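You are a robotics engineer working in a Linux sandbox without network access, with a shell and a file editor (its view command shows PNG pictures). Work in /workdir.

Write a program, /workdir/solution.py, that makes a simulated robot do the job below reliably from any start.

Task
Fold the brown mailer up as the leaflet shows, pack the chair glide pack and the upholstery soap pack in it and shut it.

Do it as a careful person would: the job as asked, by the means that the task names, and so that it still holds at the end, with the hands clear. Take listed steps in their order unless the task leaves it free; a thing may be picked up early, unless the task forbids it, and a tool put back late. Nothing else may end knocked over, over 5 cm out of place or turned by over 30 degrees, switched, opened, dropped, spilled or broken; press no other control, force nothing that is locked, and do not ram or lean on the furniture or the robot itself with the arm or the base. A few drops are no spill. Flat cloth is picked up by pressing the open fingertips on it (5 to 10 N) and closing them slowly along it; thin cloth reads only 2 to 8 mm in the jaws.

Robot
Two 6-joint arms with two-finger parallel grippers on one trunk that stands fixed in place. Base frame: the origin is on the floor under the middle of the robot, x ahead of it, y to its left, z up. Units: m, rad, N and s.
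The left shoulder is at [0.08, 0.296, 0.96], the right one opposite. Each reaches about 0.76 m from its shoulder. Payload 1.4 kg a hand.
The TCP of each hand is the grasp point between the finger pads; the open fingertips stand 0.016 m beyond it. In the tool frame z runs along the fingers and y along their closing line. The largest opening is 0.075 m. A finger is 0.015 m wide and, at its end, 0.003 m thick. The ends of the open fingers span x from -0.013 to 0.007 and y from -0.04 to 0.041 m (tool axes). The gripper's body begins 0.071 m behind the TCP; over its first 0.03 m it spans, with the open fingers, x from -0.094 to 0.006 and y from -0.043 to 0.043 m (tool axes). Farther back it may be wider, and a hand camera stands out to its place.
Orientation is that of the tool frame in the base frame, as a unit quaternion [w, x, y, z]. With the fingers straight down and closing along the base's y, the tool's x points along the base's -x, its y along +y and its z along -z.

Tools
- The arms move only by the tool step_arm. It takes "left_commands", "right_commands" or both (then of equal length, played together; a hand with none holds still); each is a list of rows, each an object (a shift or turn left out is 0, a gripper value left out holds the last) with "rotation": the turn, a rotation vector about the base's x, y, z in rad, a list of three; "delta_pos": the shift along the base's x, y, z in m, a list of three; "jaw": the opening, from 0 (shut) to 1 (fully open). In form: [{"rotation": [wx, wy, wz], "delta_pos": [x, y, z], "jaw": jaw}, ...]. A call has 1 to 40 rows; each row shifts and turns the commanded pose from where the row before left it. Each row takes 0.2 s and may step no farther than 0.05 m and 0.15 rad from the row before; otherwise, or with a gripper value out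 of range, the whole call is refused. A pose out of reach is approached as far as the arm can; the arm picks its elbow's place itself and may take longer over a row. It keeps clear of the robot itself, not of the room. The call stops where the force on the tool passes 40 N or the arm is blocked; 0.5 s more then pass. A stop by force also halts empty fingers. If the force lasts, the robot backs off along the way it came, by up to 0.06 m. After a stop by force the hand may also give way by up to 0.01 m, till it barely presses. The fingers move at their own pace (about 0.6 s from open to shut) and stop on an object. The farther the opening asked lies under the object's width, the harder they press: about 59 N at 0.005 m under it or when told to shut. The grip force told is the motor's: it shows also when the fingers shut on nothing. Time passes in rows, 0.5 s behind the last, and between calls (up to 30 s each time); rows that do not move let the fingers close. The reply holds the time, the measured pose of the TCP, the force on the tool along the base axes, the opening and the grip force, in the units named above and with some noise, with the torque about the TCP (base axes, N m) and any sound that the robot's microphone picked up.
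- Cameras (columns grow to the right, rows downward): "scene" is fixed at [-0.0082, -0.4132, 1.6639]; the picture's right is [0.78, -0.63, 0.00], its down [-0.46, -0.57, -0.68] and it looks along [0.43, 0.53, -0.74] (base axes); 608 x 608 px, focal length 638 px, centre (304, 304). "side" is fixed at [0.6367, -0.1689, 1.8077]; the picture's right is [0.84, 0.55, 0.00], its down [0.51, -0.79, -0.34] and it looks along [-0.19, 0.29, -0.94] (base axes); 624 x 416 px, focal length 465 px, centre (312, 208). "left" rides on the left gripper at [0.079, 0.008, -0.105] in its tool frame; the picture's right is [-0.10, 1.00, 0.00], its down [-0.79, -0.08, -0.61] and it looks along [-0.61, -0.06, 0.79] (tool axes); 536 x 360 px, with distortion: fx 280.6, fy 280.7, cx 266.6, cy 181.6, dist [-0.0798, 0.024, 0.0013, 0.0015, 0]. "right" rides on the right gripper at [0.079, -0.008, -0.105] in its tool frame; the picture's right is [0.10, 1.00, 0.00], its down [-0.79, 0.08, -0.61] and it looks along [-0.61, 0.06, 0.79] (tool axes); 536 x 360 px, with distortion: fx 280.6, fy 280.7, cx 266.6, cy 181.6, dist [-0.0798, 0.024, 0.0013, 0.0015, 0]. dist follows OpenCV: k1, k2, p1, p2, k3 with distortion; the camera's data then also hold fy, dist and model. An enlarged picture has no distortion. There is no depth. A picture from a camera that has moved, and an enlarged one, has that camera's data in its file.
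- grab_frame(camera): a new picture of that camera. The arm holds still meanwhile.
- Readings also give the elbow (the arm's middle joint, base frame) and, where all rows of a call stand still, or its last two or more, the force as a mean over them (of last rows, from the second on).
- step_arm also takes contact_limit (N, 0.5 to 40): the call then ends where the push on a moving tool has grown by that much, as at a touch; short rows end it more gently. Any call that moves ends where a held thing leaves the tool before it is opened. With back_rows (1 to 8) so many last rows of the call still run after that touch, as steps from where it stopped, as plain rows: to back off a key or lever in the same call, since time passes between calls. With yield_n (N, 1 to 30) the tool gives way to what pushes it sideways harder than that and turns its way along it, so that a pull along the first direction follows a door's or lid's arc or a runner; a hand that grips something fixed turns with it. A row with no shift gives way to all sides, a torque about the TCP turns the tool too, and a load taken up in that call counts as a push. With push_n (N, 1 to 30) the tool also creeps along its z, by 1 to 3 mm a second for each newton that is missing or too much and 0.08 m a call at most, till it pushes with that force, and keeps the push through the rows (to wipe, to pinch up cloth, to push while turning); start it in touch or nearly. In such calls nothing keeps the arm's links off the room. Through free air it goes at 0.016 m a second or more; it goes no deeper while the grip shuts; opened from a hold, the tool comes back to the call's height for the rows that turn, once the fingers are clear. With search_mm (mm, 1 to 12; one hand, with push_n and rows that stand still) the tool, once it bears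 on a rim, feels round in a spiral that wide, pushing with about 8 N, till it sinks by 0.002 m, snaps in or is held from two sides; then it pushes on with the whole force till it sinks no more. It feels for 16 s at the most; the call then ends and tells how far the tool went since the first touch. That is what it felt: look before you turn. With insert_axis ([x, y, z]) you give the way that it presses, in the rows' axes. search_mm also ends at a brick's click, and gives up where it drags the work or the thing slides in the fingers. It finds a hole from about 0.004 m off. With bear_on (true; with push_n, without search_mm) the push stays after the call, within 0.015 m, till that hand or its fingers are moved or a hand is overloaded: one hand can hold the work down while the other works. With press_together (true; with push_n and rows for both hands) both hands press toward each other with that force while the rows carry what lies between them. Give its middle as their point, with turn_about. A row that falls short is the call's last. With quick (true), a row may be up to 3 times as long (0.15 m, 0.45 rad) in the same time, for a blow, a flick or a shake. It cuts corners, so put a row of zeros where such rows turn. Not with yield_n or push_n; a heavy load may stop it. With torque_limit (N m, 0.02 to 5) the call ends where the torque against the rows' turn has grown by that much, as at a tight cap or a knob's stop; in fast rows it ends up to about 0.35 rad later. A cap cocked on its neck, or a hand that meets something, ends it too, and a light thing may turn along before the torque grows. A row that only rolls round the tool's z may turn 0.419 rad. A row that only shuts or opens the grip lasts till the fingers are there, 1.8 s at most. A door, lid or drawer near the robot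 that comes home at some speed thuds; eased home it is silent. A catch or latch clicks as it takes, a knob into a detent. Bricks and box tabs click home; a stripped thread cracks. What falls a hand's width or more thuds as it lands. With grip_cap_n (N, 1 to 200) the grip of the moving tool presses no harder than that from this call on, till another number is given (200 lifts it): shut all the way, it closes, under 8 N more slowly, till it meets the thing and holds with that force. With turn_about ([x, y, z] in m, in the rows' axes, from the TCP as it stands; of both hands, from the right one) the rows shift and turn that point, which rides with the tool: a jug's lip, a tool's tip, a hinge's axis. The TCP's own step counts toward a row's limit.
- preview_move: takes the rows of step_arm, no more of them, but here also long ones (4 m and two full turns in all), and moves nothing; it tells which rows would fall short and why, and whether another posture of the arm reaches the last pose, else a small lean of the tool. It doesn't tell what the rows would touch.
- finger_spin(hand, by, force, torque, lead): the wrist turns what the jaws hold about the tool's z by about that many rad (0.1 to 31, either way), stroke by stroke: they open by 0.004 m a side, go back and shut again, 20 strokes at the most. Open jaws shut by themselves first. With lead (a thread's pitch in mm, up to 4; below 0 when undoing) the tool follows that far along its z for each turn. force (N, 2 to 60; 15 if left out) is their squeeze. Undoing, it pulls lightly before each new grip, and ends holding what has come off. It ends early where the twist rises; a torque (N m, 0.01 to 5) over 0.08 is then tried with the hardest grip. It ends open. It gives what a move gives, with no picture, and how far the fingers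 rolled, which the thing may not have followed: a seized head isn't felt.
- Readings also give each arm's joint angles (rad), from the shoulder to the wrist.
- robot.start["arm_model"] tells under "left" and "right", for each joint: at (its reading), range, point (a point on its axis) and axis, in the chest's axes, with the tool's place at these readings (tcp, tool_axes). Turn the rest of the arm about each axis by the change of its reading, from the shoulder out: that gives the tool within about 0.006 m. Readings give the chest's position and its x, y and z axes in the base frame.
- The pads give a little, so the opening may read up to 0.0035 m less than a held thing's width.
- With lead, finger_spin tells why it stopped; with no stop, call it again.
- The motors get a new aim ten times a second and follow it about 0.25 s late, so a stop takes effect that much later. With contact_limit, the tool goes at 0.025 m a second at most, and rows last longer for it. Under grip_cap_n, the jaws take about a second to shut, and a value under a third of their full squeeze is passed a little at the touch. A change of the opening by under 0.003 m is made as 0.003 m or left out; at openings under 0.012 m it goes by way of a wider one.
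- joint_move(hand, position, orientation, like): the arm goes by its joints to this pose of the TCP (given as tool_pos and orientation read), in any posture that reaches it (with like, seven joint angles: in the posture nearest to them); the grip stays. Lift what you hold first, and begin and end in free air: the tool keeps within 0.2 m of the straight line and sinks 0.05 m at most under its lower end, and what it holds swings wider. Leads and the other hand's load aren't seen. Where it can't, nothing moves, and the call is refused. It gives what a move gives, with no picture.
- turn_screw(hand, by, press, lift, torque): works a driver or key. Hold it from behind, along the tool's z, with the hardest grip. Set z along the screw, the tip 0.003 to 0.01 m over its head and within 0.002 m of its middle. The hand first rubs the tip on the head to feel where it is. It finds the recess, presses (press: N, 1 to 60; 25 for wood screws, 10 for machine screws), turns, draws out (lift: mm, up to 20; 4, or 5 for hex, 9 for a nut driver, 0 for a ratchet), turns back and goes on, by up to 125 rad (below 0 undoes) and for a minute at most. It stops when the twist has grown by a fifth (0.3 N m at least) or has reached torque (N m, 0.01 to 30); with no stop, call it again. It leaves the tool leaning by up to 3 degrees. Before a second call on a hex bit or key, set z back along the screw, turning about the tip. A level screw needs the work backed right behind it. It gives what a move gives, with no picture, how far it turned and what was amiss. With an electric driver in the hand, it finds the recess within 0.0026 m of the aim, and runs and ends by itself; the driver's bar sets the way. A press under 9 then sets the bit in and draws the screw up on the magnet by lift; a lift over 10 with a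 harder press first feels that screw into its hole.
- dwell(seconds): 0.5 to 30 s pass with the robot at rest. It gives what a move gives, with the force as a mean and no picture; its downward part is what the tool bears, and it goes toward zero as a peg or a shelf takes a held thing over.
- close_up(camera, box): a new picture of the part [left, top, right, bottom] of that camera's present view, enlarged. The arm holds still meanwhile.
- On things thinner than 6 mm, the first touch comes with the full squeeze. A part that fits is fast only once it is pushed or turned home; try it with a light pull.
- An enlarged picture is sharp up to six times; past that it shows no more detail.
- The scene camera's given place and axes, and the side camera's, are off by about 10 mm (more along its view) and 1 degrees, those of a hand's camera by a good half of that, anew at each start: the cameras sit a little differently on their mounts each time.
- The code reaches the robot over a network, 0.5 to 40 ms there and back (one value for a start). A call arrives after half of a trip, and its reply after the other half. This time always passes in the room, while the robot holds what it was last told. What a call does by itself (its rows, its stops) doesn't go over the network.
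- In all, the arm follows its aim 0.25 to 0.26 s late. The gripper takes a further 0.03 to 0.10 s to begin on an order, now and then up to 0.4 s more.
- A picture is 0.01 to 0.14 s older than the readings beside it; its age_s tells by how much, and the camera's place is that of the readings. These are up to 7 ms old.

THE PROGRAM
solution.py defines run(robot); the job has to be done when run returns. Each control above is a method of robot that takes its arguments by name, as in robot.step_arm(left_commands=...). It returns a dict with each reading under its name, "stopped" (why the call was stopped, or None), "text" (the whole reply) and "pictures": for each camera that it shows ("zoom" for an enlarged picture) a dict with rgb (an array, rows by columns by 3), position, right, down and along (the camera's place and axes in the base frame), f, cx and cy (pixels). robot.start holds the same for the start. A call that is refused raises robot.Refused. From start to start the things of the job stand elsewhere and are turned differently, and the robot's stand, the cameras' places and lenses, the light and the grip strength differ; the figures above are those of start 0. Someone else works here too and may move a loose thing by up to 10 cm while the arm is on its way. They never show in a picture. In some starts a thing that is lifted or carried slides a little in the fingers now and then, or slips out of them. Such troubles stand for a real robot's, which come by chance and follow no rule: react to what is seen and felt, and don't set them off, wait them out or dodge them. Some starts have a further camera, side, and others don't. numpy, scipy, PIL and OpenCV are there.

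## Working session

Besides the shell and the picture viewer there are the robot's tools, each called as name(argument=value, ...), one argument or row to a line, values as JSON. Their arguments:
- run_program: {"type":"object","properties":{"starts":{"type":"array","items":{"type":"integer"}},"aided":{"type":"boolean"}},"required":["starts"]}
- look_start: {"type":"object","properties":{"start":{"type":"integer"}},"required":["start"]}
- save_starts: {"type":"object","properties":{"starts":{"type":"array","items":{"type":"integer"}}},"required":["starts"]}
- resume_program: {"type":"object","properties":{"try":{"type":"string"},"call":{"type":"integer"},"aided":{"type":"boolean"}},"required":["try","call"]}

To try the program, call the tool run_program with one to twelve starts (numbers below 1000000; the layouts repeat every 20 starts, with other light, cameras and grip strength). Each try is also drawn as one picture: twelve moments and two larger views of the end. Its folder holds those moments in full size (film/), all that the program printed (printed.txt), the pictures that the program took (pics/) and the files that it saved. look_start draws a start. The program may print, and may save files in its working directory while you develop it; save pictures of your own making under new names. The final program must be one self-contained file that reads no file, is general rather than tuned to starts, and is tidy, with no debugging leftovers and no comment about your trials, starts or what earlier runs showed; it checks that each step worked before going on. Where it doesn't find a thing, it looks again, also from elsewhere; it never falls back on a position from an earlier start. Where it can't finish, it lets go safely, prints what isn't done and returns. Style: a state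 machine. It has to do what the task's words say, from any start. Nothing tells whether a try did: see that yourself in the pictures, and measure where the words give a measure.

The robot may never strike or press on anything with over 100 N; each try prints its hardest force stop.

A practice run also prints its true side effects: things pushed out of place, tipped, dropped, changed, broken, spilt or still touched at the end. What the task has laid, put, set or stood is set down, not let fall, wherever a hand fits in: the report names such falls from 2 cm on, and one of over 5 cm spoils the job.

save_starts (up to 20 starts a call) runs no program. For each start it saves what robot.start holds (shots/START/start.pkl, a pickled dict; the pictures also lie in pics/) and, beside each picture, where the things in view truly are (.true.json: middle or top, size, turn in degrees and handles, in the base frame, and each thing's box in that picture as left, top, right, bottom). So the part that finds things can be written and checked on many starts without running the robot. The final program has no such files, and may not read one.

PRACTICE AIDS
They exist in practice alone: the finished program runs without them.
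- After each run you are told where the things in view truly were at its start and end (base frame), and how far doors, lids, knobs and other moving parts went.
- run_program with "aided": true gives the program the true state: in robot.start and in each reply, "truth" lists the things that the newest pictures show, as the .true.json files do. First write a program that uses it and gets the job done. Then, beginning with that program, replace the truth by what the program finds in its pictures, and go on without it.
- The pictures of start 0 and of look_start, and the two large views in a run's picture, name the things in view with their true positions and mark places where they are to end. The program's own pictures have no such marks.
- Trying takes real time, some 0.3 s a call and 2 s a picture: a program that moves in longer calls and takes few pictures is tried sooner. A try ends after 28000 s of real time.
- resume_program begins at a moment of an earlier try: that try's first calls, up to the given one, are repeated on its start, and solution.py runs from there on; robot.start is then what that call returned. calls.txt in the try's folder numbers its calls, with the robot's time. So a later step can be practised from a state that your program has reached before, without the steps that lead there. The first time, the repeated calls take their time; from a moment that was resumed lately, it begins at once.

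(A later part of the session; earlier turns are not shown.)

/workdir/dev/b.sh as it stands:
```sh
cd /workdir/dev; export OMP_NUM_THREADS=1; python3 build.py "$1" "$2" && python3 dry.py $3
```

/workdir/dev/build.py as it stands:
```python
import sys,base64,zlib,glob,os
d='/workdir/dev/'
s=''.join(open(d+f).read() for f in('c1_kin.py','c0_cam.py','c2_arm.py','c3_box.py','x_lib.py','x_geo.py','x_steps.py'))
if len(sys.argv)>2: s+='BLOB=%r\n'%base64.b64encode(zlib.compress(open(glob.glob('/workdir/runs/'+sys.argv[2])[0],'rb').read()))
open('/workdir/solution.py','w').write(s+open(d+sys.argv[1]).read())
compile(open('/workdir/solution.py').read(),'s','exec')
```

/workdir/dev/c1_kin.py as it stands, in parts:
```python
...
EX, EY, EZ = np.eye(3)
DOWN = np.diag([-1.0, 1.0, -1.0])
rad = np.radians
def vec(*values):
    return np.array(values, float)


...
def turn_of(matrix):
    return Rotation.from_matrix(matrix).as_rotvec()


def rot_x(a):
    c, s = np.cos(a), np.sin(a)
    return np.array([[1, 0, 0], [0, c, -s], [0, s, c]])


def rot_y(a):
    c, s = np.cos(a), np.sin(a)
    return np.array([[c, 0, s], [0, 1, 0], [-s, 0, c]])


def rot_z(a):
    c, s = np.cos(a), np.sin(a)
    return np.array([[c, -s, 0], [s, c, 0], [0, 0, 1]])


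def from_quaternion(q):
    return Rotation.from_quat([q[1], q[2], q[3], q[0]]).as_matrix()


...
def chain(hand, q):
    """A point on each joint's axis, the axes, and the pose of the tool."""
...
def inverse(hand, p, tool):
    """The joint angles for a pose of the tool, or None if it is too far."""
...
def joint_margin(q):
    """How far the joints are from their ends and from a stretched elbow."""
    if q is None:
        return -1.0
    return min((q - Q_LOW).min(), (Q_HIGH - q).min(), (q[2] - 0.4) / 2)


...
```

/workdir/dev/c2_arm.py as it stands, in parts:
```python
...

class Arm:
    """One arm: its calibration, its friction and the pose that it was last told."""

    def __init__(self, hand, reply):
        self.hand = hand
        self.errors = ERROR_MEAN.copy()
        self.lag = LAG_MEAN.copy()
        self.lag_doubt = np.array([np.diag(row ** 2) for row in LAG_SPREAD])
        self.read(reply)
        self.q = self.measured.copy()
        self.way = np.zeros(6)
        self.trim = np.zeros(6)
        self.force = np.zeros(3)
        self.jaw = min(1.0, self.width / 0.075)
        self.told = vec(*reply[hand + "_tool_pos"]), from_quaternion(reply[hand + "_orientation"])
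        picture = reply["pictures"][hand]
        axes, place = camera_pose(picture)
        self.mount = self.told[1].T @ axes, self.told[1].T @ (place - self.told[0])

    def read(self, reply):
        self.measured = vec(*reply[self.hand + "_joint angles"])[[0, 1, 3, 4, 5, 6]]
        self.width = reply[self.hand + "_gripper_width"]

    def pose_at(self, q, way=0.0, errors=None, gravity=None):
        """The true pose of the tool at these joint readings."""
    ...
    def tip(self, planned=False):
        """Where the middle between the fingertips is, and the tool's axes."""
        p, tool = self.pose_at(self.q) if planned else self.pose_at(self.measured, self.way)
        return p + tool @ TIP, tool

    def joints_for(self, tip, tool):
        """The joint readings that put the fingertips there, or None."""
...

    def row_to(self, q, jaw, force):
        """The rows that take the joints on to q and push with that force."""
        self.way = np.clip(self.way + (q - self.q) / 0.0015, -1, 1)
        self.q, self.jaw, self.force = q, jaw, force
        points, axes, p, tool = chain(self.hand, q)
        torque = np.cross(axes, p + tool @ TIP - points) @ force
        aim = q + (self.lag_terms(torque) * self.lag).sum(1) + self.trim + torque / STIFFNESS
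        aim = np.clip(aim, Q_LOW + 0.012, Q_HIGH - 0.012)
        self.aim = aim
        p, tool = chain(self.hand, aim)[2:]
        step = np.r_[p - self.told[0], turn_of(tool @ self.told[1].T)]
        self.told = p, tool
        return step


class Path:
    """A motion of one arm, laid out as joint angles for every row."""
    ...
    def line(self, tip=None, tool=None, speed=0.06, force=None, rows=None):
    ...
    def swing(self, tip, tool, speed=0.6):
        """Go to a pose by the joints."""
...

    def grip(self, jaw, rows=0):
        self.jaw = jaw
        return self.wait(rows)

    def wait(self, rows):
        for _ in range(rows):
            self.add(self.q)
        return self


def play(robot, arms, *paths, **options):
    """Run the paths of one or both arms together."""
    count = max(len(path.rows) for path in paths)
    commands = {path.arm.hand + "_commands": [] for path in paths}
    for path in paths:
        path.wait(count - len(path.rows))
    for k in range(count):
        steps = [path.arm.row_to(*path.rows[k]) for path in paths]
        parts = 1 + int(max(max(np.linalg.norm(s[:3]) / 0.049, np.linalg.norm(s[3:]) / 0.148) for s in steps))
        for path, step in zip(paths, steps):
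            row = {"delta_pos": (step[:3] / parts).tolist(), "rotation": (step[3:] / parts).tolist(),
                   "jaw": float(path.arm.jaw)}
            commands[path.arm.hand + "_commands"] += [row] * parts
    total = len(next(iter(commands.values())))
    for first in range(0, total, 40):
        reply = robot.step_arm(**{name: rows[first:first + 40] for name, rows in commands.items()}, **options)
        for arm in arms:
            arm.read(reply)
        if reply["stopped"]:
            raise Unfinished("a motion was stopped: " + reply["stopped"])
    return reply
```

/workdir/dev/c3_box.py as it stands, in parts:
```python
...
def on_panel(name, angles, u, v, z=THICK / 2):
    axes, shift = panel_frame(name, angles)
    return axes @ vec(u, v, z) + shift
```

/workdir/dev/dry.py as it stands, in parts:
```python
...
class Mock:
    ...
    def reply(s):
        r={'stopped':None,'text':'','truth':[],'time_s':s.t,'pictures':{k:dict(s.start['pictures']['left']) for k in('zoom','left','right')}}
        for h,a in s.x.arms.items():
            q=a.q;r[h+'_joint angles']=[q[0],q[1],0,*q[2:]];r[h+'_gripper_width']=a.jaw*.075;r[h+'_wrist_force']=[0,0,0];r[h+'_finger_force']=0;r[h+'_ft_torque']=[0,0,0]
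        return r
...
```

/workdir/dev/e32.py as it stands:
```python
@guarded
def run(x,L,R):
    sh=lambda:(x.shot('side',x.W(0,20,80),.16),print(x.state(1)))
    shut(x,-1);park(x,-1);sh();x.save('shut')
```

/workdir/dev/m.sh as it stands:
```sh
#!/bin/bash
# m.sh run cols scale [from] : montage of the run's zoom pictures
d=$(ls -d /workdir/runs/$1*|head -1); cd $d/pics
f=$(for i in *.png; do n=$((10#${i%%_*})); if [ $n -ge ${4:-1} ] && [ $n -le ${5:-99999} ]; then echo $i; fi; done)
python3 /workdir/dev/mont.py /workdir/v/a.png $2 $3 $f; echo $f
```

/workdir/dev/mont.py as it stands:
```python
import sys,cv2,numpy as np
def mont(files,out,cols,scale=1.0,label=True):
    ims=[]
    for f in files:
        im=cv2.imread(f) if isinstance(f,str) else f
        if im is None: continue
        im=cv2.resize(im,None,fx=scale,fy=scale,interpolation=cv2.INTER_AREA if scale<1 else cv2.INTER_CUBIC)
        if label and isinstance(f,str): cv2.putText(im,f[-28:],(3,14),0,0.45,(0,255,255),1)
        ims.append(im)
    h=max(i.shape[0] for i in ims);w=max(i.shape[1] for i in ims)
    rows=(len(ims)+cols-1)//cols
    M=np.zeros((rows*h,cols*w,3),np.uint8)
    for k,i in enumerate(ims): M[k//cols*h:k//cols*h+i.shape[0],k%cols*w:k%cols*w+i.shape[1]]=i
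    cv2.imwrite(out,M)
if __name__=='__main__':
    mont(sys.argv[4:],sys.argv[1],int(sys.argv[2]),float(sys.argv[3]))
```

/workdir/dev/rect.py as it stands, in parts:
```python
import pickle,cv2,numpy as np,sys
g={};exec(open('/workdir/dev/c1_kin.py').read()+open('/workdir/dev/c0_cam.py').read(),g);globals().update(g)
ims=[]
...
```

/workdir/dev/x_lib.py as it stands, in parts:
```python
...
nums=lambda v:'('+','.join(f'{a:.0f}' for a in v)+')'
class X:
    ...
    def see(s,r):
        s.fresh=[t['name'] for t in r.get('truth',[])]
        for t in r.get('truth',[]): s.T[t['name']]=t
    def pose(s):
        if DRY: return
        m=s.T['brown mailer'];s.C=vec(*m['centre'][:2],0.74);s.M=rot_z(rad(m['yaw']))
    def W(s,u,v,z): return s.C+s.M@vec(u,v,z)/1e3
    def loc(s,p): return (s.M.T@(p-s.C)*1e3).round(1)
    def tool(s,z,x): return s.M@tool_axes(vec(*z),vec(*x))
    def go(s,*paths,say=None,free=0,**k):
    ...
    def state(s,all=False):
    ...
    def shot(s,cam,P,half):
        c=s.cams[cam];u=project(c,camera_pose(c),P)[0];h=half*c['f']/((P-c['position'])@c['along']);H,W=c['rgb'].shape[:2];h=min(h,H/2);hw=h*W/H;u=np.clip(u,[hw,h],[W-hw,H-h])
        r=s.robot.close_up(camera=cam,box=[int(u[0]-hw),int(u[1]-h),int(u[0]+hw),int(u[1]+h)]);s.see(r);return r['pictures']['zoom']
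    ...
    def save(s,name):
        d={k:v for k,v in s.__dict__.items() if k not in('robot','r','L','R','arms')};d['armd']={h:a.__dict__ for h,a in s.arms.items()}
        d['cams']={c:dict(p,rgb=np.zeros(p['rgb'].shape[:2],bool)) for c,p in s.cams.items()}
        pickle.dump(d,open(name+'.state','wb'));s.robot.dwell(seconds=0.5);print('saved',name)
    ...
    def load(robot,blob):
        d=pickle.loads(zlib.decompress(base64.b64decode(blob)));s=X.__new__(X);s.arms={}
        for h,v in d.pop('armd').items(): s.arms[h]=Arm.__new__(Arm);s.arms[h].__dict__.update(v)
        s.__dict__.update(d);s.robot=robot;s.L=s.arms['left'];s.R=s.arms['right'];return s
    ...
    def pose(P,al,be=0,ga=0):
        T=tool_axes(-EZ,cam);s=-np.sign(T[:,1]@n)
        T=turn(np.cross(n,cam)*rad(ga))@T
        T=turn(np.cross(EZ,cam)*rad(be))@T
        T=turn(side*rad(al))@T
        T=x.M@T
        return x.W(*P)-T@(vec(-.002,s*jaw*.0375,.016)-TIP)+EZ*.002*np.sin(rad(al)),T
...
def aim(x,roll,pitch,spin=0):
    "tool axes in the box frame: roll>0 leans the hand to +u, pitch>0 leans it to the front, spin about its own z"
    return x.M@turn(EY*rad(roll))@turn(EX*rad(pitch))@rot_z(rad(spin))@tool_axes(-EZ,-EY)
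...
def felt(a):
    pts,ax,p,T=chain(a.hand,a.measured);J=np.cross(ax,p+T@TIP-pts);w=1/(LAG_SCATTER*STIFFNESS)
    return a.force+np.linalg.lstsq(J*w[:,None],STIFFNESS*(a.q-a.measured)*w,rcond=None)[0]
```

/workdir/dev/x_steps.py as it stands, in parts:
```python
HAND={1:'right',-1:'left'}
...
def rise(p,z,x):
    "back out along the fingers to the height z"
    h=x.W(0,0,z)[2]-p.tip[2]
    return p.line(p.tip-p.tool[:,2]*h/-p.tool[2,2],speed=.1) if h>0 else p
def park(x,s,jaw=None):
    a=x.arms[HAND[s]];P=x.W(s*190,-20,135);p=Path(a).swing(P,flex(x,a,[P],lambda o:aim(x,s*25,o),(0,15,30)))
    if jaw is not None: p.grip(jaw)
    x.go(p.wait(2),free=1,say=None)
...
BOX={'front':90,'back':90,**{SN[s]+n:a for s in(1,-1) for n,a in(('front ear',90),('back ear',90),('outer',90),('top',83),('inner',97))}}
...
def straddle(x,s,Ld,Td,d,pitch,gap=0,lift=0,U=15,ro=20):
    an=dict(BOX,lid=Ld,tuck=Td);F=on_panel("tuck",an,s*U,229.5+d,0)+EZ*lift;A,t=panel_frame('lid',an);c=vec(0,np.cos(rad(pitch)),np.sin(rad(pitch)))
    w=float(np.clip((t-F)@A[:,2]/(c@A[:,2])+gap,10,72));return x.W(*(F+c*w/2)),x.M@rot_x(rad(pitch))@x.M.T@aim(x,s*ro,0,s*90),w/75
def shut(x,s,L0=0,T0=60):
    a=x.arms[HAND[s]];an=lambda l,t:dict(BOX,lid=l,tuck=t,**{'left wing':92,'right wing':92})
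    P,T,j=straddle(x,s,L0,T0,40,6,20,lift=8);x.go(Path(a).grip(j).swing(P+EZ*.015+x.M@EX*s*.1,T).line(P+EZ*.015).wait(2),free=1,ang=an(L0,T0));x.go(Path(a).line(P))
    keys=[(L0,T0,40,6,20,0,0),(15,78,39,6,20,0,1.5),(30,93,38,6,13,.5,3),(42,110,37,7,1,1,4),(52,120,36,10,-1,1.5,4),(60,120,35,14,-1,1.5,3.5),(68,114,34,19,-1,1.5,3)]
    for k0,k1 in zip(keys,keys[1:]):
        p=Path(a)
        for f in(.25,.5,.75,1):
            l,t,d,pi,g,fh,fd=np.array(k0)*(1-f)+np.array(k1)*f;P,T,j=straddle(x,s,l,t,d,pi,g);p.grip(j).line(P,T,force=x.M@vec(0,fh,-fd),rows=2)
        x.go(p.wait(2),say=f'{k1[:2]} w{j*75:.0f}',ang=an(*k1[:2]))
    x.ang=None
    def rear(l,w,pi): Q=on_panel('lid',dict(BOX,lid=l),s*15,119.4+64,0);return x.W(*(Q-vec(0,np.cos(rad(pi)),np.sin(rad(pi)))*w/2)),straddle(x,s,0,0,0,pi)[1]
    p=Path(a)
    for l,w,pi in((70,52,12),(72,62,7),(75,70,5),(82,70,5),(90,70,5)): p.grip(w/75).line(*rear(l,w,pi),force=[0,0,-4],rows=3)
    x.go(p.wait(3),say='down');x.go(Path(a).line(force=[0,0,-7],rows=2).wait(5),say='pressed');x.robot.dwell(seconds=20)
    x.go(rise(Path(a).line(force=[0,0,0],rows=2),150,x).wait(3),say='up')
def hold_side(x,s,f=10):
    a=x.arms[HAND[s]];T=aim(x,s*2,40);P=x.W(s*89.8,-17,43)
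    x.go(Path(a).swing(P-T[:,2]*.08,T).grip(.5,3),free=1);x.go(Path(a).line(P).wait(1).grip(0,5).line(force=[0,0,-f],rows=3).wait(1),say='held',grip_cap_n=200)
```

```bash
cd /workdir/dev; python3 - <<'E'
s=open('c2_arm.py').read()
i=s.index('def play(')
s=s[:i]+'''def rows_between(start, goals):
    """Command rows for one or both hands that lead from the start poses through the goals."""
    commands = {hand + "_commands": [] for hand in start}
    reached, poses = [], dict(start)
    for k, goal in enumerate(goals):
        steps = {hand: (p - poses[hand][0], turn_of(tool @ poses[hand][1].T)) for hand, (p, tool, _) in goal.items()}
        parts = 1 + int(max(max(np.linalg.norm(d) / 0.049, np.linalg.norm(w) / 0.148) for d, w in steps.values()))
        if len(reached) + parts > 40:
            break
        for hand, (shift, rotation) in steps.items():
            row = {"delta_pos": (shift / parts).tolist(), "rotation": (rotation / parts).tolist(),
                   "jaw": float(goal[hand][2])}
            commands[hand + "_commands"] += [row] * parts
            poses[hand] = goal[hand][:2]
        reached += [k] * parts
    return commands, reached, poses


def play(robot, arms, *paths, may_lose=False, **options):
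    """Run the paths of one or both arms together."""
    count = max(len(path.rows) for path in paths)
    for path in paths:
        path.wait(count - len(path.rows))
    goals = [{path.arm.hand: path.arm.advance(*path.rows[k]) for path in paths} for k in range(count)]
    while goals:
        commands, reached, poses = rows_between({path.arm.hand: path.arm.told for path in paths}, goals)
        reply = robot.step_arm(**commands, **options)
        for arm in arms:
            arm.read(reply)
        done = reached[-1] + 1
        for path in paths:
            path.arm.told = path.arm.reading if reply["stopped"] else poses[path.arm.hand]
        if reply["stopped"]:
            row = re.search(r"row (\\d+)", reply["stopped"])
            if not (may_lose and row and "left the tool" in reply["stopped"]):
                for path in paths:
                    path.arm.give_in()
                raise Stopped("a motion was stopped: " + reply["stopped"])
            done = reached[min(int(row.group(1)), len(reached)) - 1]
        goals = goals[done:]
    return reply


'''
s=s.replace('''    def row_to(self, q, jaw, force):
        """The rows that take the joints on to q and push with that force."""''','''    def give_in(self):
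        """Take the place where the arm has come to rest as its plan."""
        self.q, self.force = self.measured.copy(), np.zeros(3)

    def advance(self, q, jaw, force):
        """The pose to tell the arm so that its joints go on to q and it pushes with that force."""''')
s=s.replace('''        p, tool = chain(self.hand, aim)[2:]
        step = np.r_[p - self.told[0], turn_of(tool @ self.told[1].T)]
        self.told = p, tool
        return step
''','''        return *chain(self.hand, aim)[2:], jaw
''')
s=s.replace('''        self.width = reply[self.hand + "_gripper_width"]
''','''        self.width = reply[self.hand + "_gripper_width"]
        self.reading = vec(*reply[self.hand + "_tool_pos"]), from_quaternion(reply[self.hand + "_orientation"])
''')
s=s.replace('''        self.told = vec(*reply[hand + "_tool_pos"]), from_quaternion(reply[hand + "_orientation"])
''','''        self.told = self.reading
''')
s=s.replace('''class Arm:''','''class Stopped(Unfinished):
    """A motion that the robot broke off."""


class Arm:''')
open('c2_arm.py','w').write(s)
s=open('c1_kin.py').read()
open('c1_kin.py','w').write('import re\n\n'+s)
s=open('dry.py').read()
s=s.replace("r[h+'_finger_force']=0;","r[h+'_finger_force']=0;r[h+'_tool_pos']=[0,0,0];r[h+'_orientation']=[1,0,0,0];")
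open('dry.py','w').write(s)
s=open('x_steps.py').read()
i=s.index('def shut(');j=s.index('def hold_side')
s=s[:i]+'''def anchor(x,s,f=14,v=0):
    a=x.arms[HAND[s]];T=aim(x,s*45,15);P=x.W(s*90.5,v,66)
    x.go(Path(a).swing(P+EZ*.03-T[:,2]*.04,T).grip(0,3),free=1);x.go(Path(a).line(P+EZ*.012).line(P,rows=3).line(force=[0,0,-f],rows=3).wait(1),say='anchor')
def unanchor(x,s):
    p=Path(x.arms[HAND[s]]).line(force=[0,0,0],rows=2);x.go(p.line(p.tip+EZ*.03-p.tool[:,2]*.04))
def shut(x,s,L0=0,T0=60,U=0,ro=22):
    a=x.arms[HAND[s]];an=lambda l,t:dict(BOX,lid=l,tuck=t,**{'left wing':92,'right wing':92})
    st=lambda *a,**k:straddle(x,s,*a,U=U,ro=ro,**k)
    P,T,j=st(L0,T0,40,6,20,lift=8);x.go(Path(a).grip(j).swing(P+EZ*.015+x.M@EX*s*.1,T).line(P+EZ*.015).wait(2),free=1,ang=an(L0,T0));x.go(Path(a).line(P))
    keys=[(L0,T0,40,6,20,0,0),(15,76,40,6,20,0,1.5),(30,90,40,5,13,1,2.5),(42,106,41,4,1,2.5,4),(50,118,41,4,-1,2.7,4.5),(59,120,40,9,-1,2.5,4.5),(68,114,36,17,-1,2.2,3.5)]
    for k0,k1 in zip(keys,keys[1:]):
        p=Path(a)
        for f in(.25,.5,.75,1):
            l,t,d,pi,g,fh,fd=np.array(k0)*(1-f)+np.array(k1)*f;P,T,j=st(l,t,d,pi,g);p.grip(j).line(P,T,force=x.M@vec(0,fh,-fd),rows=2)
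        x.go(p.wait(2),say=f'{k1[:2]} w{j*75:.0f}',ang=an(*k1[:2]),may_lose=True);print(round(a.width*1e3),nums(x.loc(x.arms[HAND[-s]].tip()[0])),nums(felt(x.arms[HAND[-s]])))
    x.ang=None;x.shot('side',x.W(0,0,60),.14)
    def rear(l,w,pi): Q=on_panel('lid',dict(BOX,lid=l),s*U,119.4+64,0);return x.W(*(Q-vec(0,np.cos(rad(pi)),np.sin(rad(pi)))*w/2)),st(0,0,0,pi)[1]
    p=Path(a)
    for l,w,pi in((70,52,12),(72,62,7),(75,70,5),(82,70,5),(90,70,5)): p.grip(w/75).line(*rear(l,w,pi),force=[0,0,-4],rows=3)
    x.go(p.wait(3),say='down',may_lose=True);x.go(Path(a).line(force=[0,0,-7],rows=2).wait(5),say='pressed');x.robot.dwell(seconds=20)
    x.go(rise(Path(a).line(force=[0,0,0],rows=2),150,x).wait(3),say='up')
'''+s[j:]
open('x_steps.py','w').write(s)
open('e32.py','w').write('''@guarded
def run(x,L,R):
    sh=lambda:(x.shot('side',x.W(0,20,60),.16),print(x.state(1)))
    anchor(x,1);shut(x,-1);unanchor(x,1);park(x,-1);sh();x.robot.dwell(seconds=20);sh();x.save('shut')
''')
E
./b.sh e32.py '058*/wings.state'
```

```text
dry ok 86 s
(50, 118) w54: lf:tuck=13
(59, 120) w56: lf:lid=10 lf:tuck=8
(68, 114) w55: lf:lid=8 lf:tuck=8
```

resume_program(
  try="058_start9",
  call=325,
  aided=true,
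)

```text
start 9: the program ran to its end; ended at 1027 s after 22 calls; force stops 0; side effects: none; picture: runs/060_start9/film.png
truly, at the start (base frame, m): brown mailer middle [0.471, 0.198, 0.742], turned -90.0 degrees; chair glide pack middle [0.703, -0.254, 0.749], turned -159.0 degrees; brown mailer inside top [0.475, 0.198, 0.743], turned -90.0 degrees; upholstery soap pack middle [0.686, -0.116, 0.749], turned -6.0 degrees; green cloth middle [0.403, 0.527, 0.763], its own corners [[0.314, 0.554, 0.742], [0.399, 0.488, 0.741], [0.333, 0.481, 0.747], [0.495, 0.652, 0.745]], 22% lying open; brown mailer left front ear middle [0.385, 0.313, 0.742], turned to -0.0 degrees (shut 90.0, open 0.0); brown mailer left inner wall middle [0.472, 0.392, 0.741], turned to 0.0 degrees (shut 90.0, open 0.0); white tray middle [0.435, -0.235, 0.752], turned -90.0 degrees; brown mailer left wall top middle [0.471, 0.357, 0.742], turned to 0.0 degrees (shut 90.0, open 0.0); teal lint roller middle [0.55, 0.455, 0.832], turned -90.0 degrees; brown mailer left outer wall middle [0.471, 0.323, 0.742], turned to -0.0 degrees (shut 90.0, open 0.0); sticky roll middle [0.55, 0.555, 0.79], turned -90.0 degrees; brown mailer front wall middle [0.383, 0.198, 0.742], turned to 0.0 degrees (shut 90.0, open 0.0); brown mailer left back ear middle [0.558, 0.312, 0.742], turned to 0.0 degrees (shut 90.0, open 0.0); clear cover middle [0.635, 0.525, 0.8], turned -90.0 degrees
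truly, at the end (base frame, m): brown mailer middle [0.345, 0.096, 0.741], turned -79.0 degrees; chair glide pack middle [0.703, -0.254, 0.749], turned -159.0 degrees; brown mailer inside top [0.349, 0.096, 0.743], turned -79.0 degrees; upholstery soap pack middle [0.686, -0.116, 0.749], turned -6.0 degrees; brown mailer left lid wing middle [0.345, 0.185, 0.85], turned to 76.9 degrees (shut 90.0, open 0.0); brown mailer right lid wing middle [0.378, 0.017, 0.85], turned to 87.8 degrees (shut 90.0, open 0.0); brown mailer left wall top middle [0.327, 0.184, 0.805], turned to 85.1 degrees (shut 90.0, open 0.0); brown mailer lid middle [0.383, 0.103, 0.857], turned to 16.8 degrees (shut 90.0, open 0.0); brown mailer tuck flap middle [0.34, 0.095, 0.909], turned to 72.6 degrees (shut 90.0, open 0.0); brown mailer right wall top middle [0.362, 0.007, 0.804], turned to 90.9 degrees (shut 90.0, open 0.0); brown mailer left outer wall middle [0.327, 0.187, 0.773], turned to 89.6 degrees (shut 90.0, open 0.0); brown mailer left inner wall middle [0.328, 0.18, 0.774], turned to 94.2 degrees (shut 90.0, open 0.0); brown mailer right back ear middle [0.393, 0.013, 0.771], turned to 89.5 degrees (shut 90.0, open 0.0); brown mailer right outer wall middle [0.363, 0.004, 0.773], turned to 89.6 degrees (shut 90.0, open 0.0); brown mailer right inner wall middle [0.362, 0.01, 0.773], turned to 89.4 degrees (shut 90.0, open 0.0); brown mailer back wall middle [0.4, 0.106, 0.773], turned to 90.6 degrees (shut 90.0, open 0.0)
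truly, parts that move: brown mailer left front ear turns from 90 (shut) to 0 (open) degrees: -0 at the start, -0 to -0 on the way, -0 at the end; brown mailer left inner wall turns from 90 (shut) to 0 (open) degrees: 0 at the start, 0 to 94.5 on the way, 94.2 at the end; brown mailer left wall top turns from 90 (shut) to 0 (open) degrees: 0 at the start, 0 to 85.1 on the way, 85.1 at the end; brown mailer left outer wall turns from 90 (shut) to 0 (open) degrees: -0 at the start, -0 to 89.6 on the way, 89.6 at the end; brown mailer front wall turns from 90 (shut) to 0 (open) degrees: 0 at the start, 0 to 90.5 on the way, 90.4 at the end; brown mailer left back ear turns from 90 (shut) to 0 (open) degrees: 0 at the start, 0 to 89.5 on the way, 89.5 at the end; brown mailer left lid wing turns from 90 (shut) to 0 (open) degrees: 86.5 at the start, 76.9 to 87.5 on the way, 76.9 at the end; brown mailer right lid wing turns from 90 (shut) to 0 (open) degrees: 87.8 at the start, 87.8 to 87.9 on the way, 87.8 at the end
anchor r (92,-2,64) d(1,-2,-2) f(0,0,-13) 
(15, 76) w60 l (-2,19,175) d(-2,1,0) f(0,-0,-2) B=91 L=12 T=83 rt=89 ri=91
61 (92,-2,64) (0,-0,-13)
(30, 90) w59 l (-3,-1,143) d(-3,3,-1) f(1,1,-2) L=27 T=98
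58 (92,-2,64) (0,-0,-13)
(42, 106) w53 l (-2,-6,116) d(-2,7,2) f(0,2,-4) L=35 T=116
53 (92,-2,64) (0,-0,-13)
(50, 118) w54 l (-1,1,101) d(-1,12,3) f(0,1,-4) L=38 T=130 lw=88
53 (92,-2,64) (0,-0,-13)
(59, 120) w56 l (-1,12,92) d(-1,25,6) f(1,-2,-3) L=22 T=121 rt=90 ri=90
56 (92,-2,64) (0,-0,-13)
(68, 114) w55 l (-0,9,87) d(-0,29,10) f(-0,-4,-0) box[-0.9 -2.   1. ] y1 t0 L=28 T=123
53 (91,-3,64) (0,-1,-13)
down l (1,-10,90) d(1,33,27) f(4,-1,-12) box[ -1.4 -18.1   2. ] y1 t0 B=89 L=24 T=80 lw=86
pressed l (0,-10,90) d(1,33,27) f(4,-1,-15) box[ -1.4 -18.1   2. ] y1 t1
up l (-35,-53,149) d(0,-3,-1) f(-0,0,-1) box[-13.3 -49.5   1. ] y2 t0 B=91 L=17 T=72
box[-23.8 -91.9   1. ] y13 t0 B=91 L=17 T=73 lbe=90 rbe=90 lo=90 ro=90 lt=85 rt=91 li=94 ri=89 lw=77 rw=88
box[-23.8 -91.9   1. ] y13 t0 B=91 L=17 T=73 lbe=90 rbe=90 lo=90 ro=90 lt=85 rt=91 li=94 ri=89 lw=77 rw=88
saved shut
```

```bash
cd /workdir/dev; python3 - <<'E'
s=open('x_steps.py').read()
i=s.index('def shut(');j=s.index('def hold_side')
s=s[:i]+'''def shut(x,s,L0=0,T0=60,U=0,ro=22):
    a=x.arms[HAND[s]];an=lambda l,t:dict(BOX,lid=l,tuck=t,**{'left wing':92,'right wing':92})
    st=lambda *a,**k:straddle(x,s,*a,U=U,ro=ro,**k)
    P,T,j=st(L0,T0,40,6,20,lift=8);x.go(Path(a).grip(j).swing(P+EZ*.015+x.M@EX*s*.1,T).line(P+EZ*.015).wait(2),free=1,ang=an(L0,T0));x.go(Path(a).line(P))
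    keys=[(L0,T0,40,6,20,0,0),(15,76,40,6,20,0,1.5),(30,90,40,5,13,0,2.5),(42,104,40,4,1,1.3,4),(51,114,40,4,-1,1.8,4.5),(59,117,40,9,-1,1.8,4.5),(69,112,36,17,-1,1.8,3.5)]
    off=np.zeros(3)
    def step(P,T,j,f,say=None,ang=None):
        nonlocal off
        x.go(Path(a).grip(j).line(P+off,T,force=x.M@f,rows=3).wait(1),ang=ang,may_lose=True);e=P-a.tip()[0];off=np.clip(off+.6*e,-.025,.025)
        if say: print(say,'e',nums(x.M.T@e*1e3),'off',nums(x.M.T@off*1e3),'w',round(a.width*1e3),nums(x.M.T@felt(a)),x.state())
    for k0,k1 in zip(keys,keys[1:]):
        for f in(1/3,2/3,1):
            l,t,d,pi,g,fh,fd=np.array(k0)*(1-f)+np.array(k1)*f;step(*st(l,t,d,pi,g),vec(0,fh,-fd),f==1 and str(k1[:2]),an(l,t))
    x.ang=None;x.shot('side',x.W(0,0,60),.14)
    def rear(l,r,w,pi): Q=on_panel('lid',dict(BOX,lid=l),s*U,119.4+r,0);return x.W(*(Q-vec(0,np.cos(rad(pi)),np.sin(rad(pi)))*w/2)),st(0,0,0,pi)[1],w/75
    off*=.5
    for l,r,w,pi in((71,52,62,14),(73,56,68,10),(76,60,72,6),(81,64,72,5),(86,64,72,5),(90,64,72,5)): step(*rear(l,r,w,pi),vec(0,-1,-4),f'down{l}')
    x.go(Path(a).line(force=[0,0,-7],rows=2).wait(5),say='pressed');x.robot.dwell(seconds=20)
    x.go(rise(Path(a).line(force=[0,0,0],rows=2),150,x).wait(3),say='up')
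'''+s[j:]
open('x_steps.py','w').write(s)
E
./b.sh e32.py '058*/wings.state'
```

```text
dry ok 98 s
None: lf:tuck=14
None: lf:tuck=13
None: lf:tuck=13
None: lf:tuck=11
None: lf:tuck=11
None: lf:tuck=12
```

resume_program(
  try="058_start9",
  call=325,
  aided=true,
)

```text
start 9: the program ran to its end; ended at 1041 s after 38 calls; force stops 0; side effects: none; picture: runs/061_start9/film.png
truly, at the start (base frame, m): brown mailer middle [0.471, 0.198, 0.742], turned -90.0 degrees; chair glide pack middle [0.703, -0.254, 0.749], turned -159.0 degrees; brown mailer inside top [0.475, 0.198, 0.743], turned -90.0 degrees; upholstery soap pack middle [0.686, -0.116, 0.749], turned -6.0 degrees; green cloth middle [0.403, 0.527, 0.763], its own corners [[0.314, 0.554, 0.742], [0.399, 0.488, 0.741], [0.333, 0.481, 0.747], [0.495, 0.652, 0.745]], 22% lying open; brown mailer left front ear middle [0.385, 0.313, 0.742], turned to -0.0 degrees (shut 90.0, open 0.0); brown mailer left inner wall middle [0.472, 0.392, 0.741], turned to 0.0 degrees (shut 90.0, open 0.0); white tray middle [0.435, -0.235, 0.752], turned -90.0 degrees; brown mailer left wall top middle [0.471, 0.357, 0.742], turned to 0.0 degrees (shut 90.0, open 0.0); teal lint roller middle [0.55, 0.455, 0.832], turned -90.0 degrees; brown mailer left outer wall middle [0.471, 0.323, 0.742], turned to -0.0 degrees (shut 90.0, open 0.0); sticky roll middle [0.55, 0.555, 0.79], turned -90.0 degrees; brown mailer front wall middle [0.383, 0.198, 0.742], turned to 0.0 degrees (shut 90.0, open 0.0); brown mailer left back ear middle [0.558, 0.312, 0.742], turned to 0.0 degrees (shut 90.0, open 0.0); clear cover middle [0.635, 0.525, 0.8], turned -90.0 degrees
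truly, at the end (base frame, m): brown mailer middle [0.434, 0.07, 0.741], turned -91.0 degrees; chair glide pack middle [0.703, -0.254, 0.749], turned -159.0 degrees; brown mailer inside top [0.438, 0.07, 0.743], turned -91.0 degrees; upholstery soap pack middle [0.686, -0.116, 0.749], turned -6.0 degrees; brown mailer right wall top middle [0.432, -0.021, 0.805], turned to 88.4 degrees (shut 90.0, open 0.0); brown mailer right lid wing middle [0.434, -0.013, 0.779], turned to 88.4 degrees (shut 90.0, open 0.0); brown mailer right outer wall middle [0.432, -0.024, 0.773], turned to 89.6 degrees (shut 90.0, open 0.0); brown mailer right front ear middle [0.4, -0.02, 0.772], turned to 89.8 degrees (shut 90.0, open 0.0); brown mailer right inner wall middle [0.432, -0.017, 0.774], turned to 91.8 degrees (shut 90.0, open 0.0); brown mailer right back ear middle [0.463, -0.021, 0.771], turned to 89.8 degrees (shut 90.0, open 0.0); brown mailer left wall top middle [0.436, 0.16, 0.805], turned to 85.1 degrees (shut 90.0, open 0.0); brown mailer lid middle [0.435, 0.07, 0.802], turned to 91.5 degrees (shut 90.0, open 0.0); brown mailer left outer wall middle [0.436, 0.163, 0.773], turned to 89.6 degrees (shut 90.0, open 0.0); brown mailer left lid wing middle [0.437, 0.152, 0.779], turned to 89.1 degrees (shut 90.0, open 0.0); brown mailer left inner wall middle [0.436, 0.156, 0.774], turned to 94.2 degrees (shut 90.0, open 0.0); brown mailer tuck flap middle [0.38, 0.071, 0.772], turned to 88.1 degrees (shut 90.0, open 0.0)
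truly, parts that move: brown mailer left front ear turns from 90 (shut) to 0 (open) degrees: -0 at the start, -0 to -0 on the way, -0 at the end; brown mailer left inner wall turns from 90 (shut) to 0 (open) degrees: 0 at the start, 0 to 94.5 on the way, 94.2 at the end; brown mailer left wall top turns from 90 (shut) to 0 (open) degrees: 0 at the start, 0 to 85.1 on the way, 85.1 at the end; brown mailer left outer wall turns from 90 (shut) to 0 (open) degrees: -0 at the start, -0 to 89.6 on the way, 89.6 at the end; brown mailer front wall turns from 90 (shut) to 0 (open) degrees: 0 at the start, 0 to 90.5 on the way, 89.4 at the end; brown mailer left back ear turns from 90 (shut) to 0 (open) degrees: 0 at the start, 0 to 89.5 on the way, 89.5 at the end; brown mailer left lid wing turns from 90 (shut) to 0 (open) degrees: 86.5 at the start, 86.5 to 89.1 on the way, 89.1 at the end; brown mailer right lid wing turns from 90 (shut) to 0 (open) degrees: 87.8 at the start, 87.8 to 88.4 on the way, 88.4 at the end
anchor r (92,-3,64) d(2,-3,-2) f(-0,0,-13) 
(15, 76) e (1,-1,1) off (3,-0,1) w 61 (1,-0,-2) B=91 L=11 T=85
(30, 90) e (2,5,3) off (6,3,3) w 58 (1,0,-2) L=30 T=91
(42, 104) e (1,-3,-3) off (8,4,1) w 52 (2,2,-5) L=38 T=108
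(51, 114) e (-0,-7,-2) off (8,-7,-0) w 54 (2,0,-5) L=44 T=123 lw=88
(59, 117) e (-1,-4,-2) off (7,-16,-5) w 57 (2,-1,-5) L=52 T=124
(69, 112) e (-2,-5,-3) off (5,-25,-8) w 57 (1,-3,-1) L=60 T=122
down71 e (-1,-1,-1) off (2,-13,-5) w 60 (1,-3,-3) L=66 T=115
down73 e (-1,-5,-0) off (1,-16,-5) w 66 (1,-4,-3) L=67 T=105
down76 e (-1,-7,-1) off (0,-20,-5) w 70 (1,-5,-2) L=68
down81 e (-0,8,6) off (-0,-15,-2) w 69 (-0,-4,-1) box[-0.9 -2.   1. ] y1 t0 F=89 L=86 T=94
down86 e (1,9,2) off (0,-10,-0) w 72 (-0,-3,-2) box[-0.9 -2.   1. ] y1 t0 L=88 T=92 lw=89
down90 e (1,9,1) off (1,-4,1) w 72 (0,-2,-3) box[-0.9 -2.   1. ] y1 t0 L=91 T=88
pressed l (-1,-52,61) d(-2,1,-2) f(0,-1,-5) box[-0.9 -2.   1. ] y1 t0 rt=88
up l (-33,-60,150) d(2,1,-0) f(-0,-0,-0) box[-0.9 -2.   1. ] y1 t0
box[-0.9 -2.   1. ] y1 t0 B=91 L=92 T=88 lbe=90 rbe=90 lo=90 ro=90 lt=85 rt=88 li=94 ri=92 lw=89 rw=88
box[-0.9 -2.   1. ] y1 t0 B=91 L=92 T=88 lbe=90 rbe=90 lo=90 ro=90 lt=85 rt=88 li=94 ri=92 lw=89 rw=88
saved shut
```

```bash
cd /workdir/dev; ./m.sh 061 2 0.9
```

```text
420_zoom.png 433_zoom.png 436_zoom.png
```

View /workdir/v/a.png

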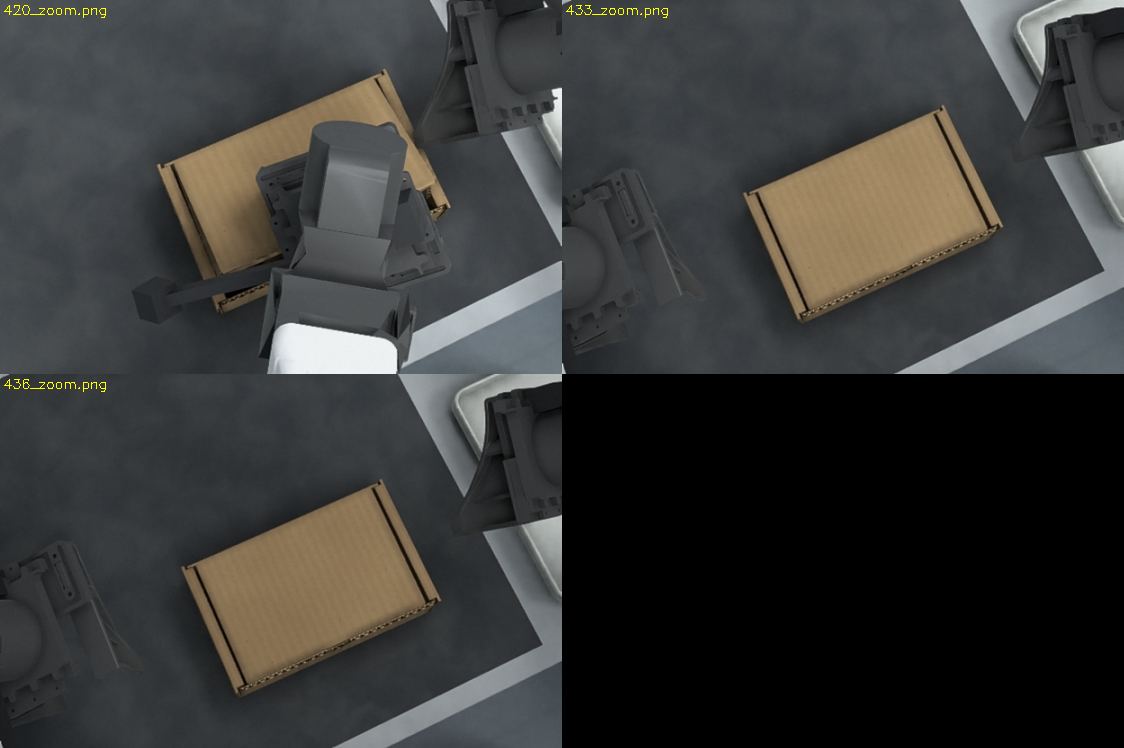

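```bash
cd /workdir/dev; export OMP_NUM_THREADS=1; cat > /tmp/q.py <<'E'
exec(open('/workdir/dev/c1_kin.py').read())
import json,glob
TIP=vec(-.002,0,.016)
def truth(n):
    T={}
    for f in glob.glob(f'/workdir/shots/{n}/pics/*.true.json'):
        for t in json.load(open(f))['things']: T[t['name']]=t
    return T
def best(c,yaw,cross=0):
    o=[]
    for tilt in range(0,61,5):
        m=-1
        for fl in(0,np.pi):
            for cr in {-cross,0,cross}:
                T=rot_z(rad(yaw)+fl)@rot_x(rad(cr))@rot_y(rad(-tilt))@DOWN
                m=max(m,joint_margin(inverse('right',vec(c[0],c[1],.745)-T@TIP,T)))
        if m>.05: return tilt
    return None
for n in range(20):
    T=truth(n);o=[]
    for k in('chair glide pack','upholstery soap pack'):
        if k not in T: o.append('none');continue
        t=T[k];c=t['centre'];d=vec(*c[:2])-[.06,-.3];phi=(t['yaw']-np.degrees(np.arctan2(d[1],d[0]))+90)%180-90
        o.append(f"({c[0]:.2f},{c[1]:.2f}) r{np.hypot(*d):.2f} phi{phi:4.0f} tilt {best(c,t['yaw'])}/{best(c,t['yaw'],10)}")
    tr=T.get('white tray');print(n,' | '.join(o),tr and np.round(tr['centre'][:2],2))
print(T['chair glide pack'])
for r in(.45,.5,.55,.6,.65,.7,.73): print(r,[best((.06+r,-.3),p) for p in(0,15,30,45,60,75,90)],[best((.06+r,-.3),p,10) for p in(0,15,30,45,60,75,90)])
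E
python3 /tmp/q.py
```

```text
0 (0.57,-0.20) r0.52 phi -44 tilt 5/0 | (0.55,-0.02) r0.56 phi  63 tilt 30/0 None
1 (0.59,-0.09) r0.57 phi -60 tilt 30/10 | (0.65,-0.19) r0.60 phi -59 tilt 45/25 None
2 (0.52,-0.24) r0.46 phi  42 tilt 0/0 | (0.51,-0.08) r0.50 phi  -0 tilt 5/5 None
3 (0.48,-0.33) r0.42 phi -21 tilt 0/0 | (0.57,-0.20) r0.52 phi  56 tilt 5/0 None
4 (0.52,-0.23) r0.46 phi  54 tilt 0/0 | (0.48,-0.06) r0.49 phi  48 tilt 0/0 None
5 (0.49,-0.23) r0.44 phi  69 tilt 0/0 | (0.69,-0.06) r0.67 phi  19 tilt 45/45 None
6 (0.52,-0.07) r0.51 phi -77 tilt 0/0 | (0.50,-0.19) r0.46 phi  79 tilt 0/0 [ 0.28 -0.14]
7 (0.64,-0.24) r0.58 phi  50 tilt 30/20 | (0.63,-0.11) r0.60 phi  50 tilt 35/25 None
8 (0.54,-0.16) r0.50 phi -84 tilt 0/0 | (0.44,-0.12) r0.42 phi  49 tilt 0/0 None
9 (0.70,-0.25) r0.64 phi  17 tilt 40/35 | (0.69,-0.12) r0.65 phi -22 tilt 40/40 [ 0.44 -0.24]
10 (0.61,-0.14) r0.57 phi -71 tilt 55/0 | (0.60,-0.03) r0.60 phi -78 tilt None/None None
11 (0.61,-0.17) r0.57 phi -27 tilt 20/15 | (0.60,-0.26) r0.54 phi  -0 tilt 15/15 None
12 (0.51,-0.25) r0.45 phi -17 tilt 0/0 | (0.53,-0.11) r0.50 phi  11 tilt 5/5 None
13 (0.52,-0.27) r0.46 phi -38 tilt 0/0 | (0.53,-0.08) r0.52 phi  35 tilt 10/0 None
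14 (0.59,-0.17) r0.54 phi  67 tilt 0/0 | (0.45,-0.12) r0.43 phi  85 tilt 0/0 None
15 (0.59,-0.09) r0.57 phi  57 tilt 30/15 | (0.51,-0.02) r0.53 phi  54 tilt 15/0 None
16 (0.51,-0.28) r0.45 phi  85 tilt 0/0 | (0.47,-0.14) r0.45 phi -26 tilt 0/0 [ 0.28 -0.24]
17 (0.56,-0.03) r0.57 phi  12 tilt 20/20 | (0.54,-0.20) r0.49 phi  77 tilt 0/0 None
18 (0.64,-0.16) r0.60 phi  69 tilt None/30 | (0.51,-0.15) r0.47 phi  73 tilt 0/0 None
19 (0.49,-0.12) r0.46 phi  44 tilt 0/0 | (0.61,-0.17) r0.57 phi -17 tilt 20/15 None
{'name': 'chair glide pack', 'centre': [0.486, -0.12, 0.749], 'size': [0.085, 0.05, 0.019], 'yaw': 67.0, 'tilt': 0, 'foot_top_z': [0.74, 0.759], 'box': [84, 188, 149, 230]}
0.45 [0, 0, 0, 0, 0, 0, 0] [0, 0, 0, 0, 0, 0, 0]
0.5 [5, 5, 5, 5, 0, 0, 0] [5, 5, 0, 0, 0, 0, 0]
0.55 [15, 15, 15, 20, 20, 35, None] [15, 15, 10, 10, 5, 0, 0]
0.6 [25, 30, 30, 35, 50, None, None] [25, 25, 25, 25, 25, None, None]
0.65 [40, 40, 45, 55, None, None, None] [40, 35, 40, 40, 60, None, None]
0.7 [50, 55, 60, None, None, None, None] [50, 50, 55, None, None, None, None]
0.73 [60, None, None, None, None, None, None] [60, 60, None, None, None, None, None]
```

```bash
cd /workdir/dev; python3 - <<'E'
s=open('c2_arm.py').read()
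s=s.replace('''    def grip(self, jaw, rows=0):''','''    def travel(self, tip, tool, speed=0.6):
        """Turn as in a swing, but keep the fingertips at least as high as on the straight way."""
        start, first = self.tip, len(self.rows)
        self.swing(tip, tool, speed)
        count = len(self.rows) - first
        for k in range(count - 1):
            q, jaw, force = self.rows[first + k]
            p, axes = self.arm.pose_at(q)
            f = (k + 1) / count
            straight = self.arm.joints_for(start + (tip - start) * (0.6 * f + 0.4 * f * f * (3 - 2 * f)), axes)
            if joint_margin(straight) > 0:
                self.rows[first + k] = straight, jaw, force
        return self

    def grip(self, jaw, rows=0):''')
open('c2_arm.py','w').write(s)
s=open('x_steps.py').read()
s+='''
def pack(x,name,u,roll):
    a=x.R;t=x.T[name];c=vec(*t['centre'][:2],.74);wd=t['size'][1];best=None
    for tilt in(32,27,37,22,42,47,52):
        for cr in(0,5,-5,10,-10,15,-15):
            for fl in(0,np.pi):
                T=rot_z(rad(t['yaw'])+fl)@rot_x(rad(cr))@rot_y(rad(-tilt))@DOWN;P=c+EZ*(.005+.033*np.sin(rad(abs(cr))))+T[:,2]*[1,1,0]*.005
                m=min(joint_margin(a.joints_for(P+EZ*h,T)) for h in(0,.05));k=abs(tilt-32)+1.5*abs(cr)+200*max(0,.15-m)
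                if m>.03 and(best is None or k<best[0]): best=k,P,T,tilt,cr,m
    k,P,T,tilt,cr,m=best;print(name,tilt,cr,round(m,2))
    x.go(Path(a).grip(1).travel(P+EZ*.06,T).wait(2),free=1,say='above');x.go(Path(a).line(P+EZ*.02).line(P,speed=.04).wait(2),say='at')
    x.go(Path(a).grip(0,7),grip_cap_n=25,say='shut');print(a.width)
    x.go(Path(a).line(P+EZ*.06).wait(1),say='lifted');x.robot.grab_frame(camera='right')
    pi=float(np.clip(tilt,29,37));T=aim(x,roll,pi);z=6+40*np.sin(rad(abs(tilt-pi)))+25*np.sin(rad(abs(roll)));v=2+5*np.sin(rad(pi))
    x.go(Path(a).travel(x.W(170,v-10,z+85),T).line(x.W(u,v-4,z+80),speed=.1).wait(2),say='over');x.shot('side',x.W(0,0,40),.16)
    x.go(Path(a).line(x.W(u,v,z+15)).line(x.W(u,v,z+1),speed=.03).line(force=[0,0,-2],rows=2).wait(2),say='down')
    x.go(Path(a).grip((wd+.009)/.075,5),say='open');x.go(Path(a).line(x.W(u,v-10,100),speed=.08).line(x.W(170,-20,120),speed=.1).wait(1),say='out');x.shot('side',x.W(0,0,40),.16)
    t=x.T[name];print(x.loc(vec(*t['centre'])),t['yaw'],t['tilt'])
'''
open('x_steps.py','w').write(s)
open('e33.py','w').write('''@guarded
def run(x,L,R):
    x.ang=dict(BOX);x.see(x.robot.grab_frame(camera='side'))
    pack(x,'chair glide pack',-37,12);pack(x,'upholstery soap pack',27,0);park(x,1);x.pose();x.save('packed')
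''')
E
./b.sh e33.py '056*/right.state' v
```

```text
dry ok 57 s
chair glide pack 37 0 0.13
above r (307,286,66) d(-1,-0,1) f(0,0,0) ?
at r (307,286,7) d(-1,1,2) f(0,0,0) ?
shut r (307,286,7) d(-1,1,2) f(0,0,0) ?
0.0
lifted r (307,285,63) d(-1,-1,-2) f(0,0,0) ?
over r (-36,1,92) d(1,0,0) f(0,0,0) ?
down r (-38,5,14) d(-1,0,2) f(0,0,-2) ?
open r (-38,5,14) d(-1,0,2) f(0,0,-2) ?
out r (170,-20,120) d(-1,0,-0) f(0,0,-2) ?
[309.3 283.    9. ] -159.0 0
upholstery soap pack 42 0 0.17
above r (171,264,65) d(-1,-0,0) f(0,0,-2) ?
at r (171,265,7) d(-1,1,2) f(0,0,-2) ?
shut r (171,265,7) d(-1,1,2) f(0,0,-2) ?
0.0
lifted r (171,264,63) d(-1,-1,-2) f(0,0,-2) ?
over r (28,1,90) d(1,0,0) f(0,0,-2) ?
down r (26,5,12) d(-1,0,2) f(0,0,-2) ?
open r (26,5,12) d(-1,0,2) f(0,0,-2) ?
out r (169,-20,120) d(-1,0,-0) f(0,0,-2) ?
[172.  261.2   9. ] -6.0 0
saved packed

down: rb:front=3
open: rb:front=3
above: rb:right wing=7 rf:right wing=8
at: r:tray=10
shut: r:tray=10
lifted: r:tray=13
over: rb:right wing=4
down: rb:front=11
open: rb:front=11
```

```bash
cd /workdir/dev; python3 - <<'E'
s=open('x_steps.py').read()
s=s.replace("for tilt in(32,27,37,22,42,47,52):","for tilt in(32,27,36,22,39,42,45):").replace("k=abs(tilt-32)+1.5*abs(cr)+200*max(0,.15-m)","k=abs(tilt-32)+2*max(0,tilt-35)+1.5*abs(cr)+100*max(0,.12-m)").replace("P=c+EZ*(.005+.033","P=c+EZ*(.007+.033")
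s=s.replace("np.clip(tilt,29,37)","np.clip(tilt,29,36-roll/4)").replace("x.W(170,v-10,z+85)","x.W(215,v-10,z+85)").replace("x.go(Path(a).line(x.W(u,v-10,100),speed=.08).line(x.W(170,-20,120),speed=.1)","x.go(Path(a).line(force=[0,0,0],rows=1).line(x.W(u,v-10,100),speed=.08).line(x.W(225,-20,120),speed=.12)")
open('x_steps.py','w').write(s)
E
./b.sh e33.py '056*/right.state' v | grep -v '?'
```

```text
dry ok 61 s
chair glide pack 36 0 0.09
0.0
[309.3 283.    9. ] -159.0 0
upholstery soap pack 39 0 0.06
0.0
[172.  261.2   9. ] -6.0 0
saved packed

down: rb:front=10
open: rb:front=10
out: rb:front=10
above: r:joint=12
at: r:tray=13
shut: r:tray=13
lifted: r:joint=12
over: rb:right wing=10
down: rb:front=11
open: rb:front=11
out: rb:front=11
```

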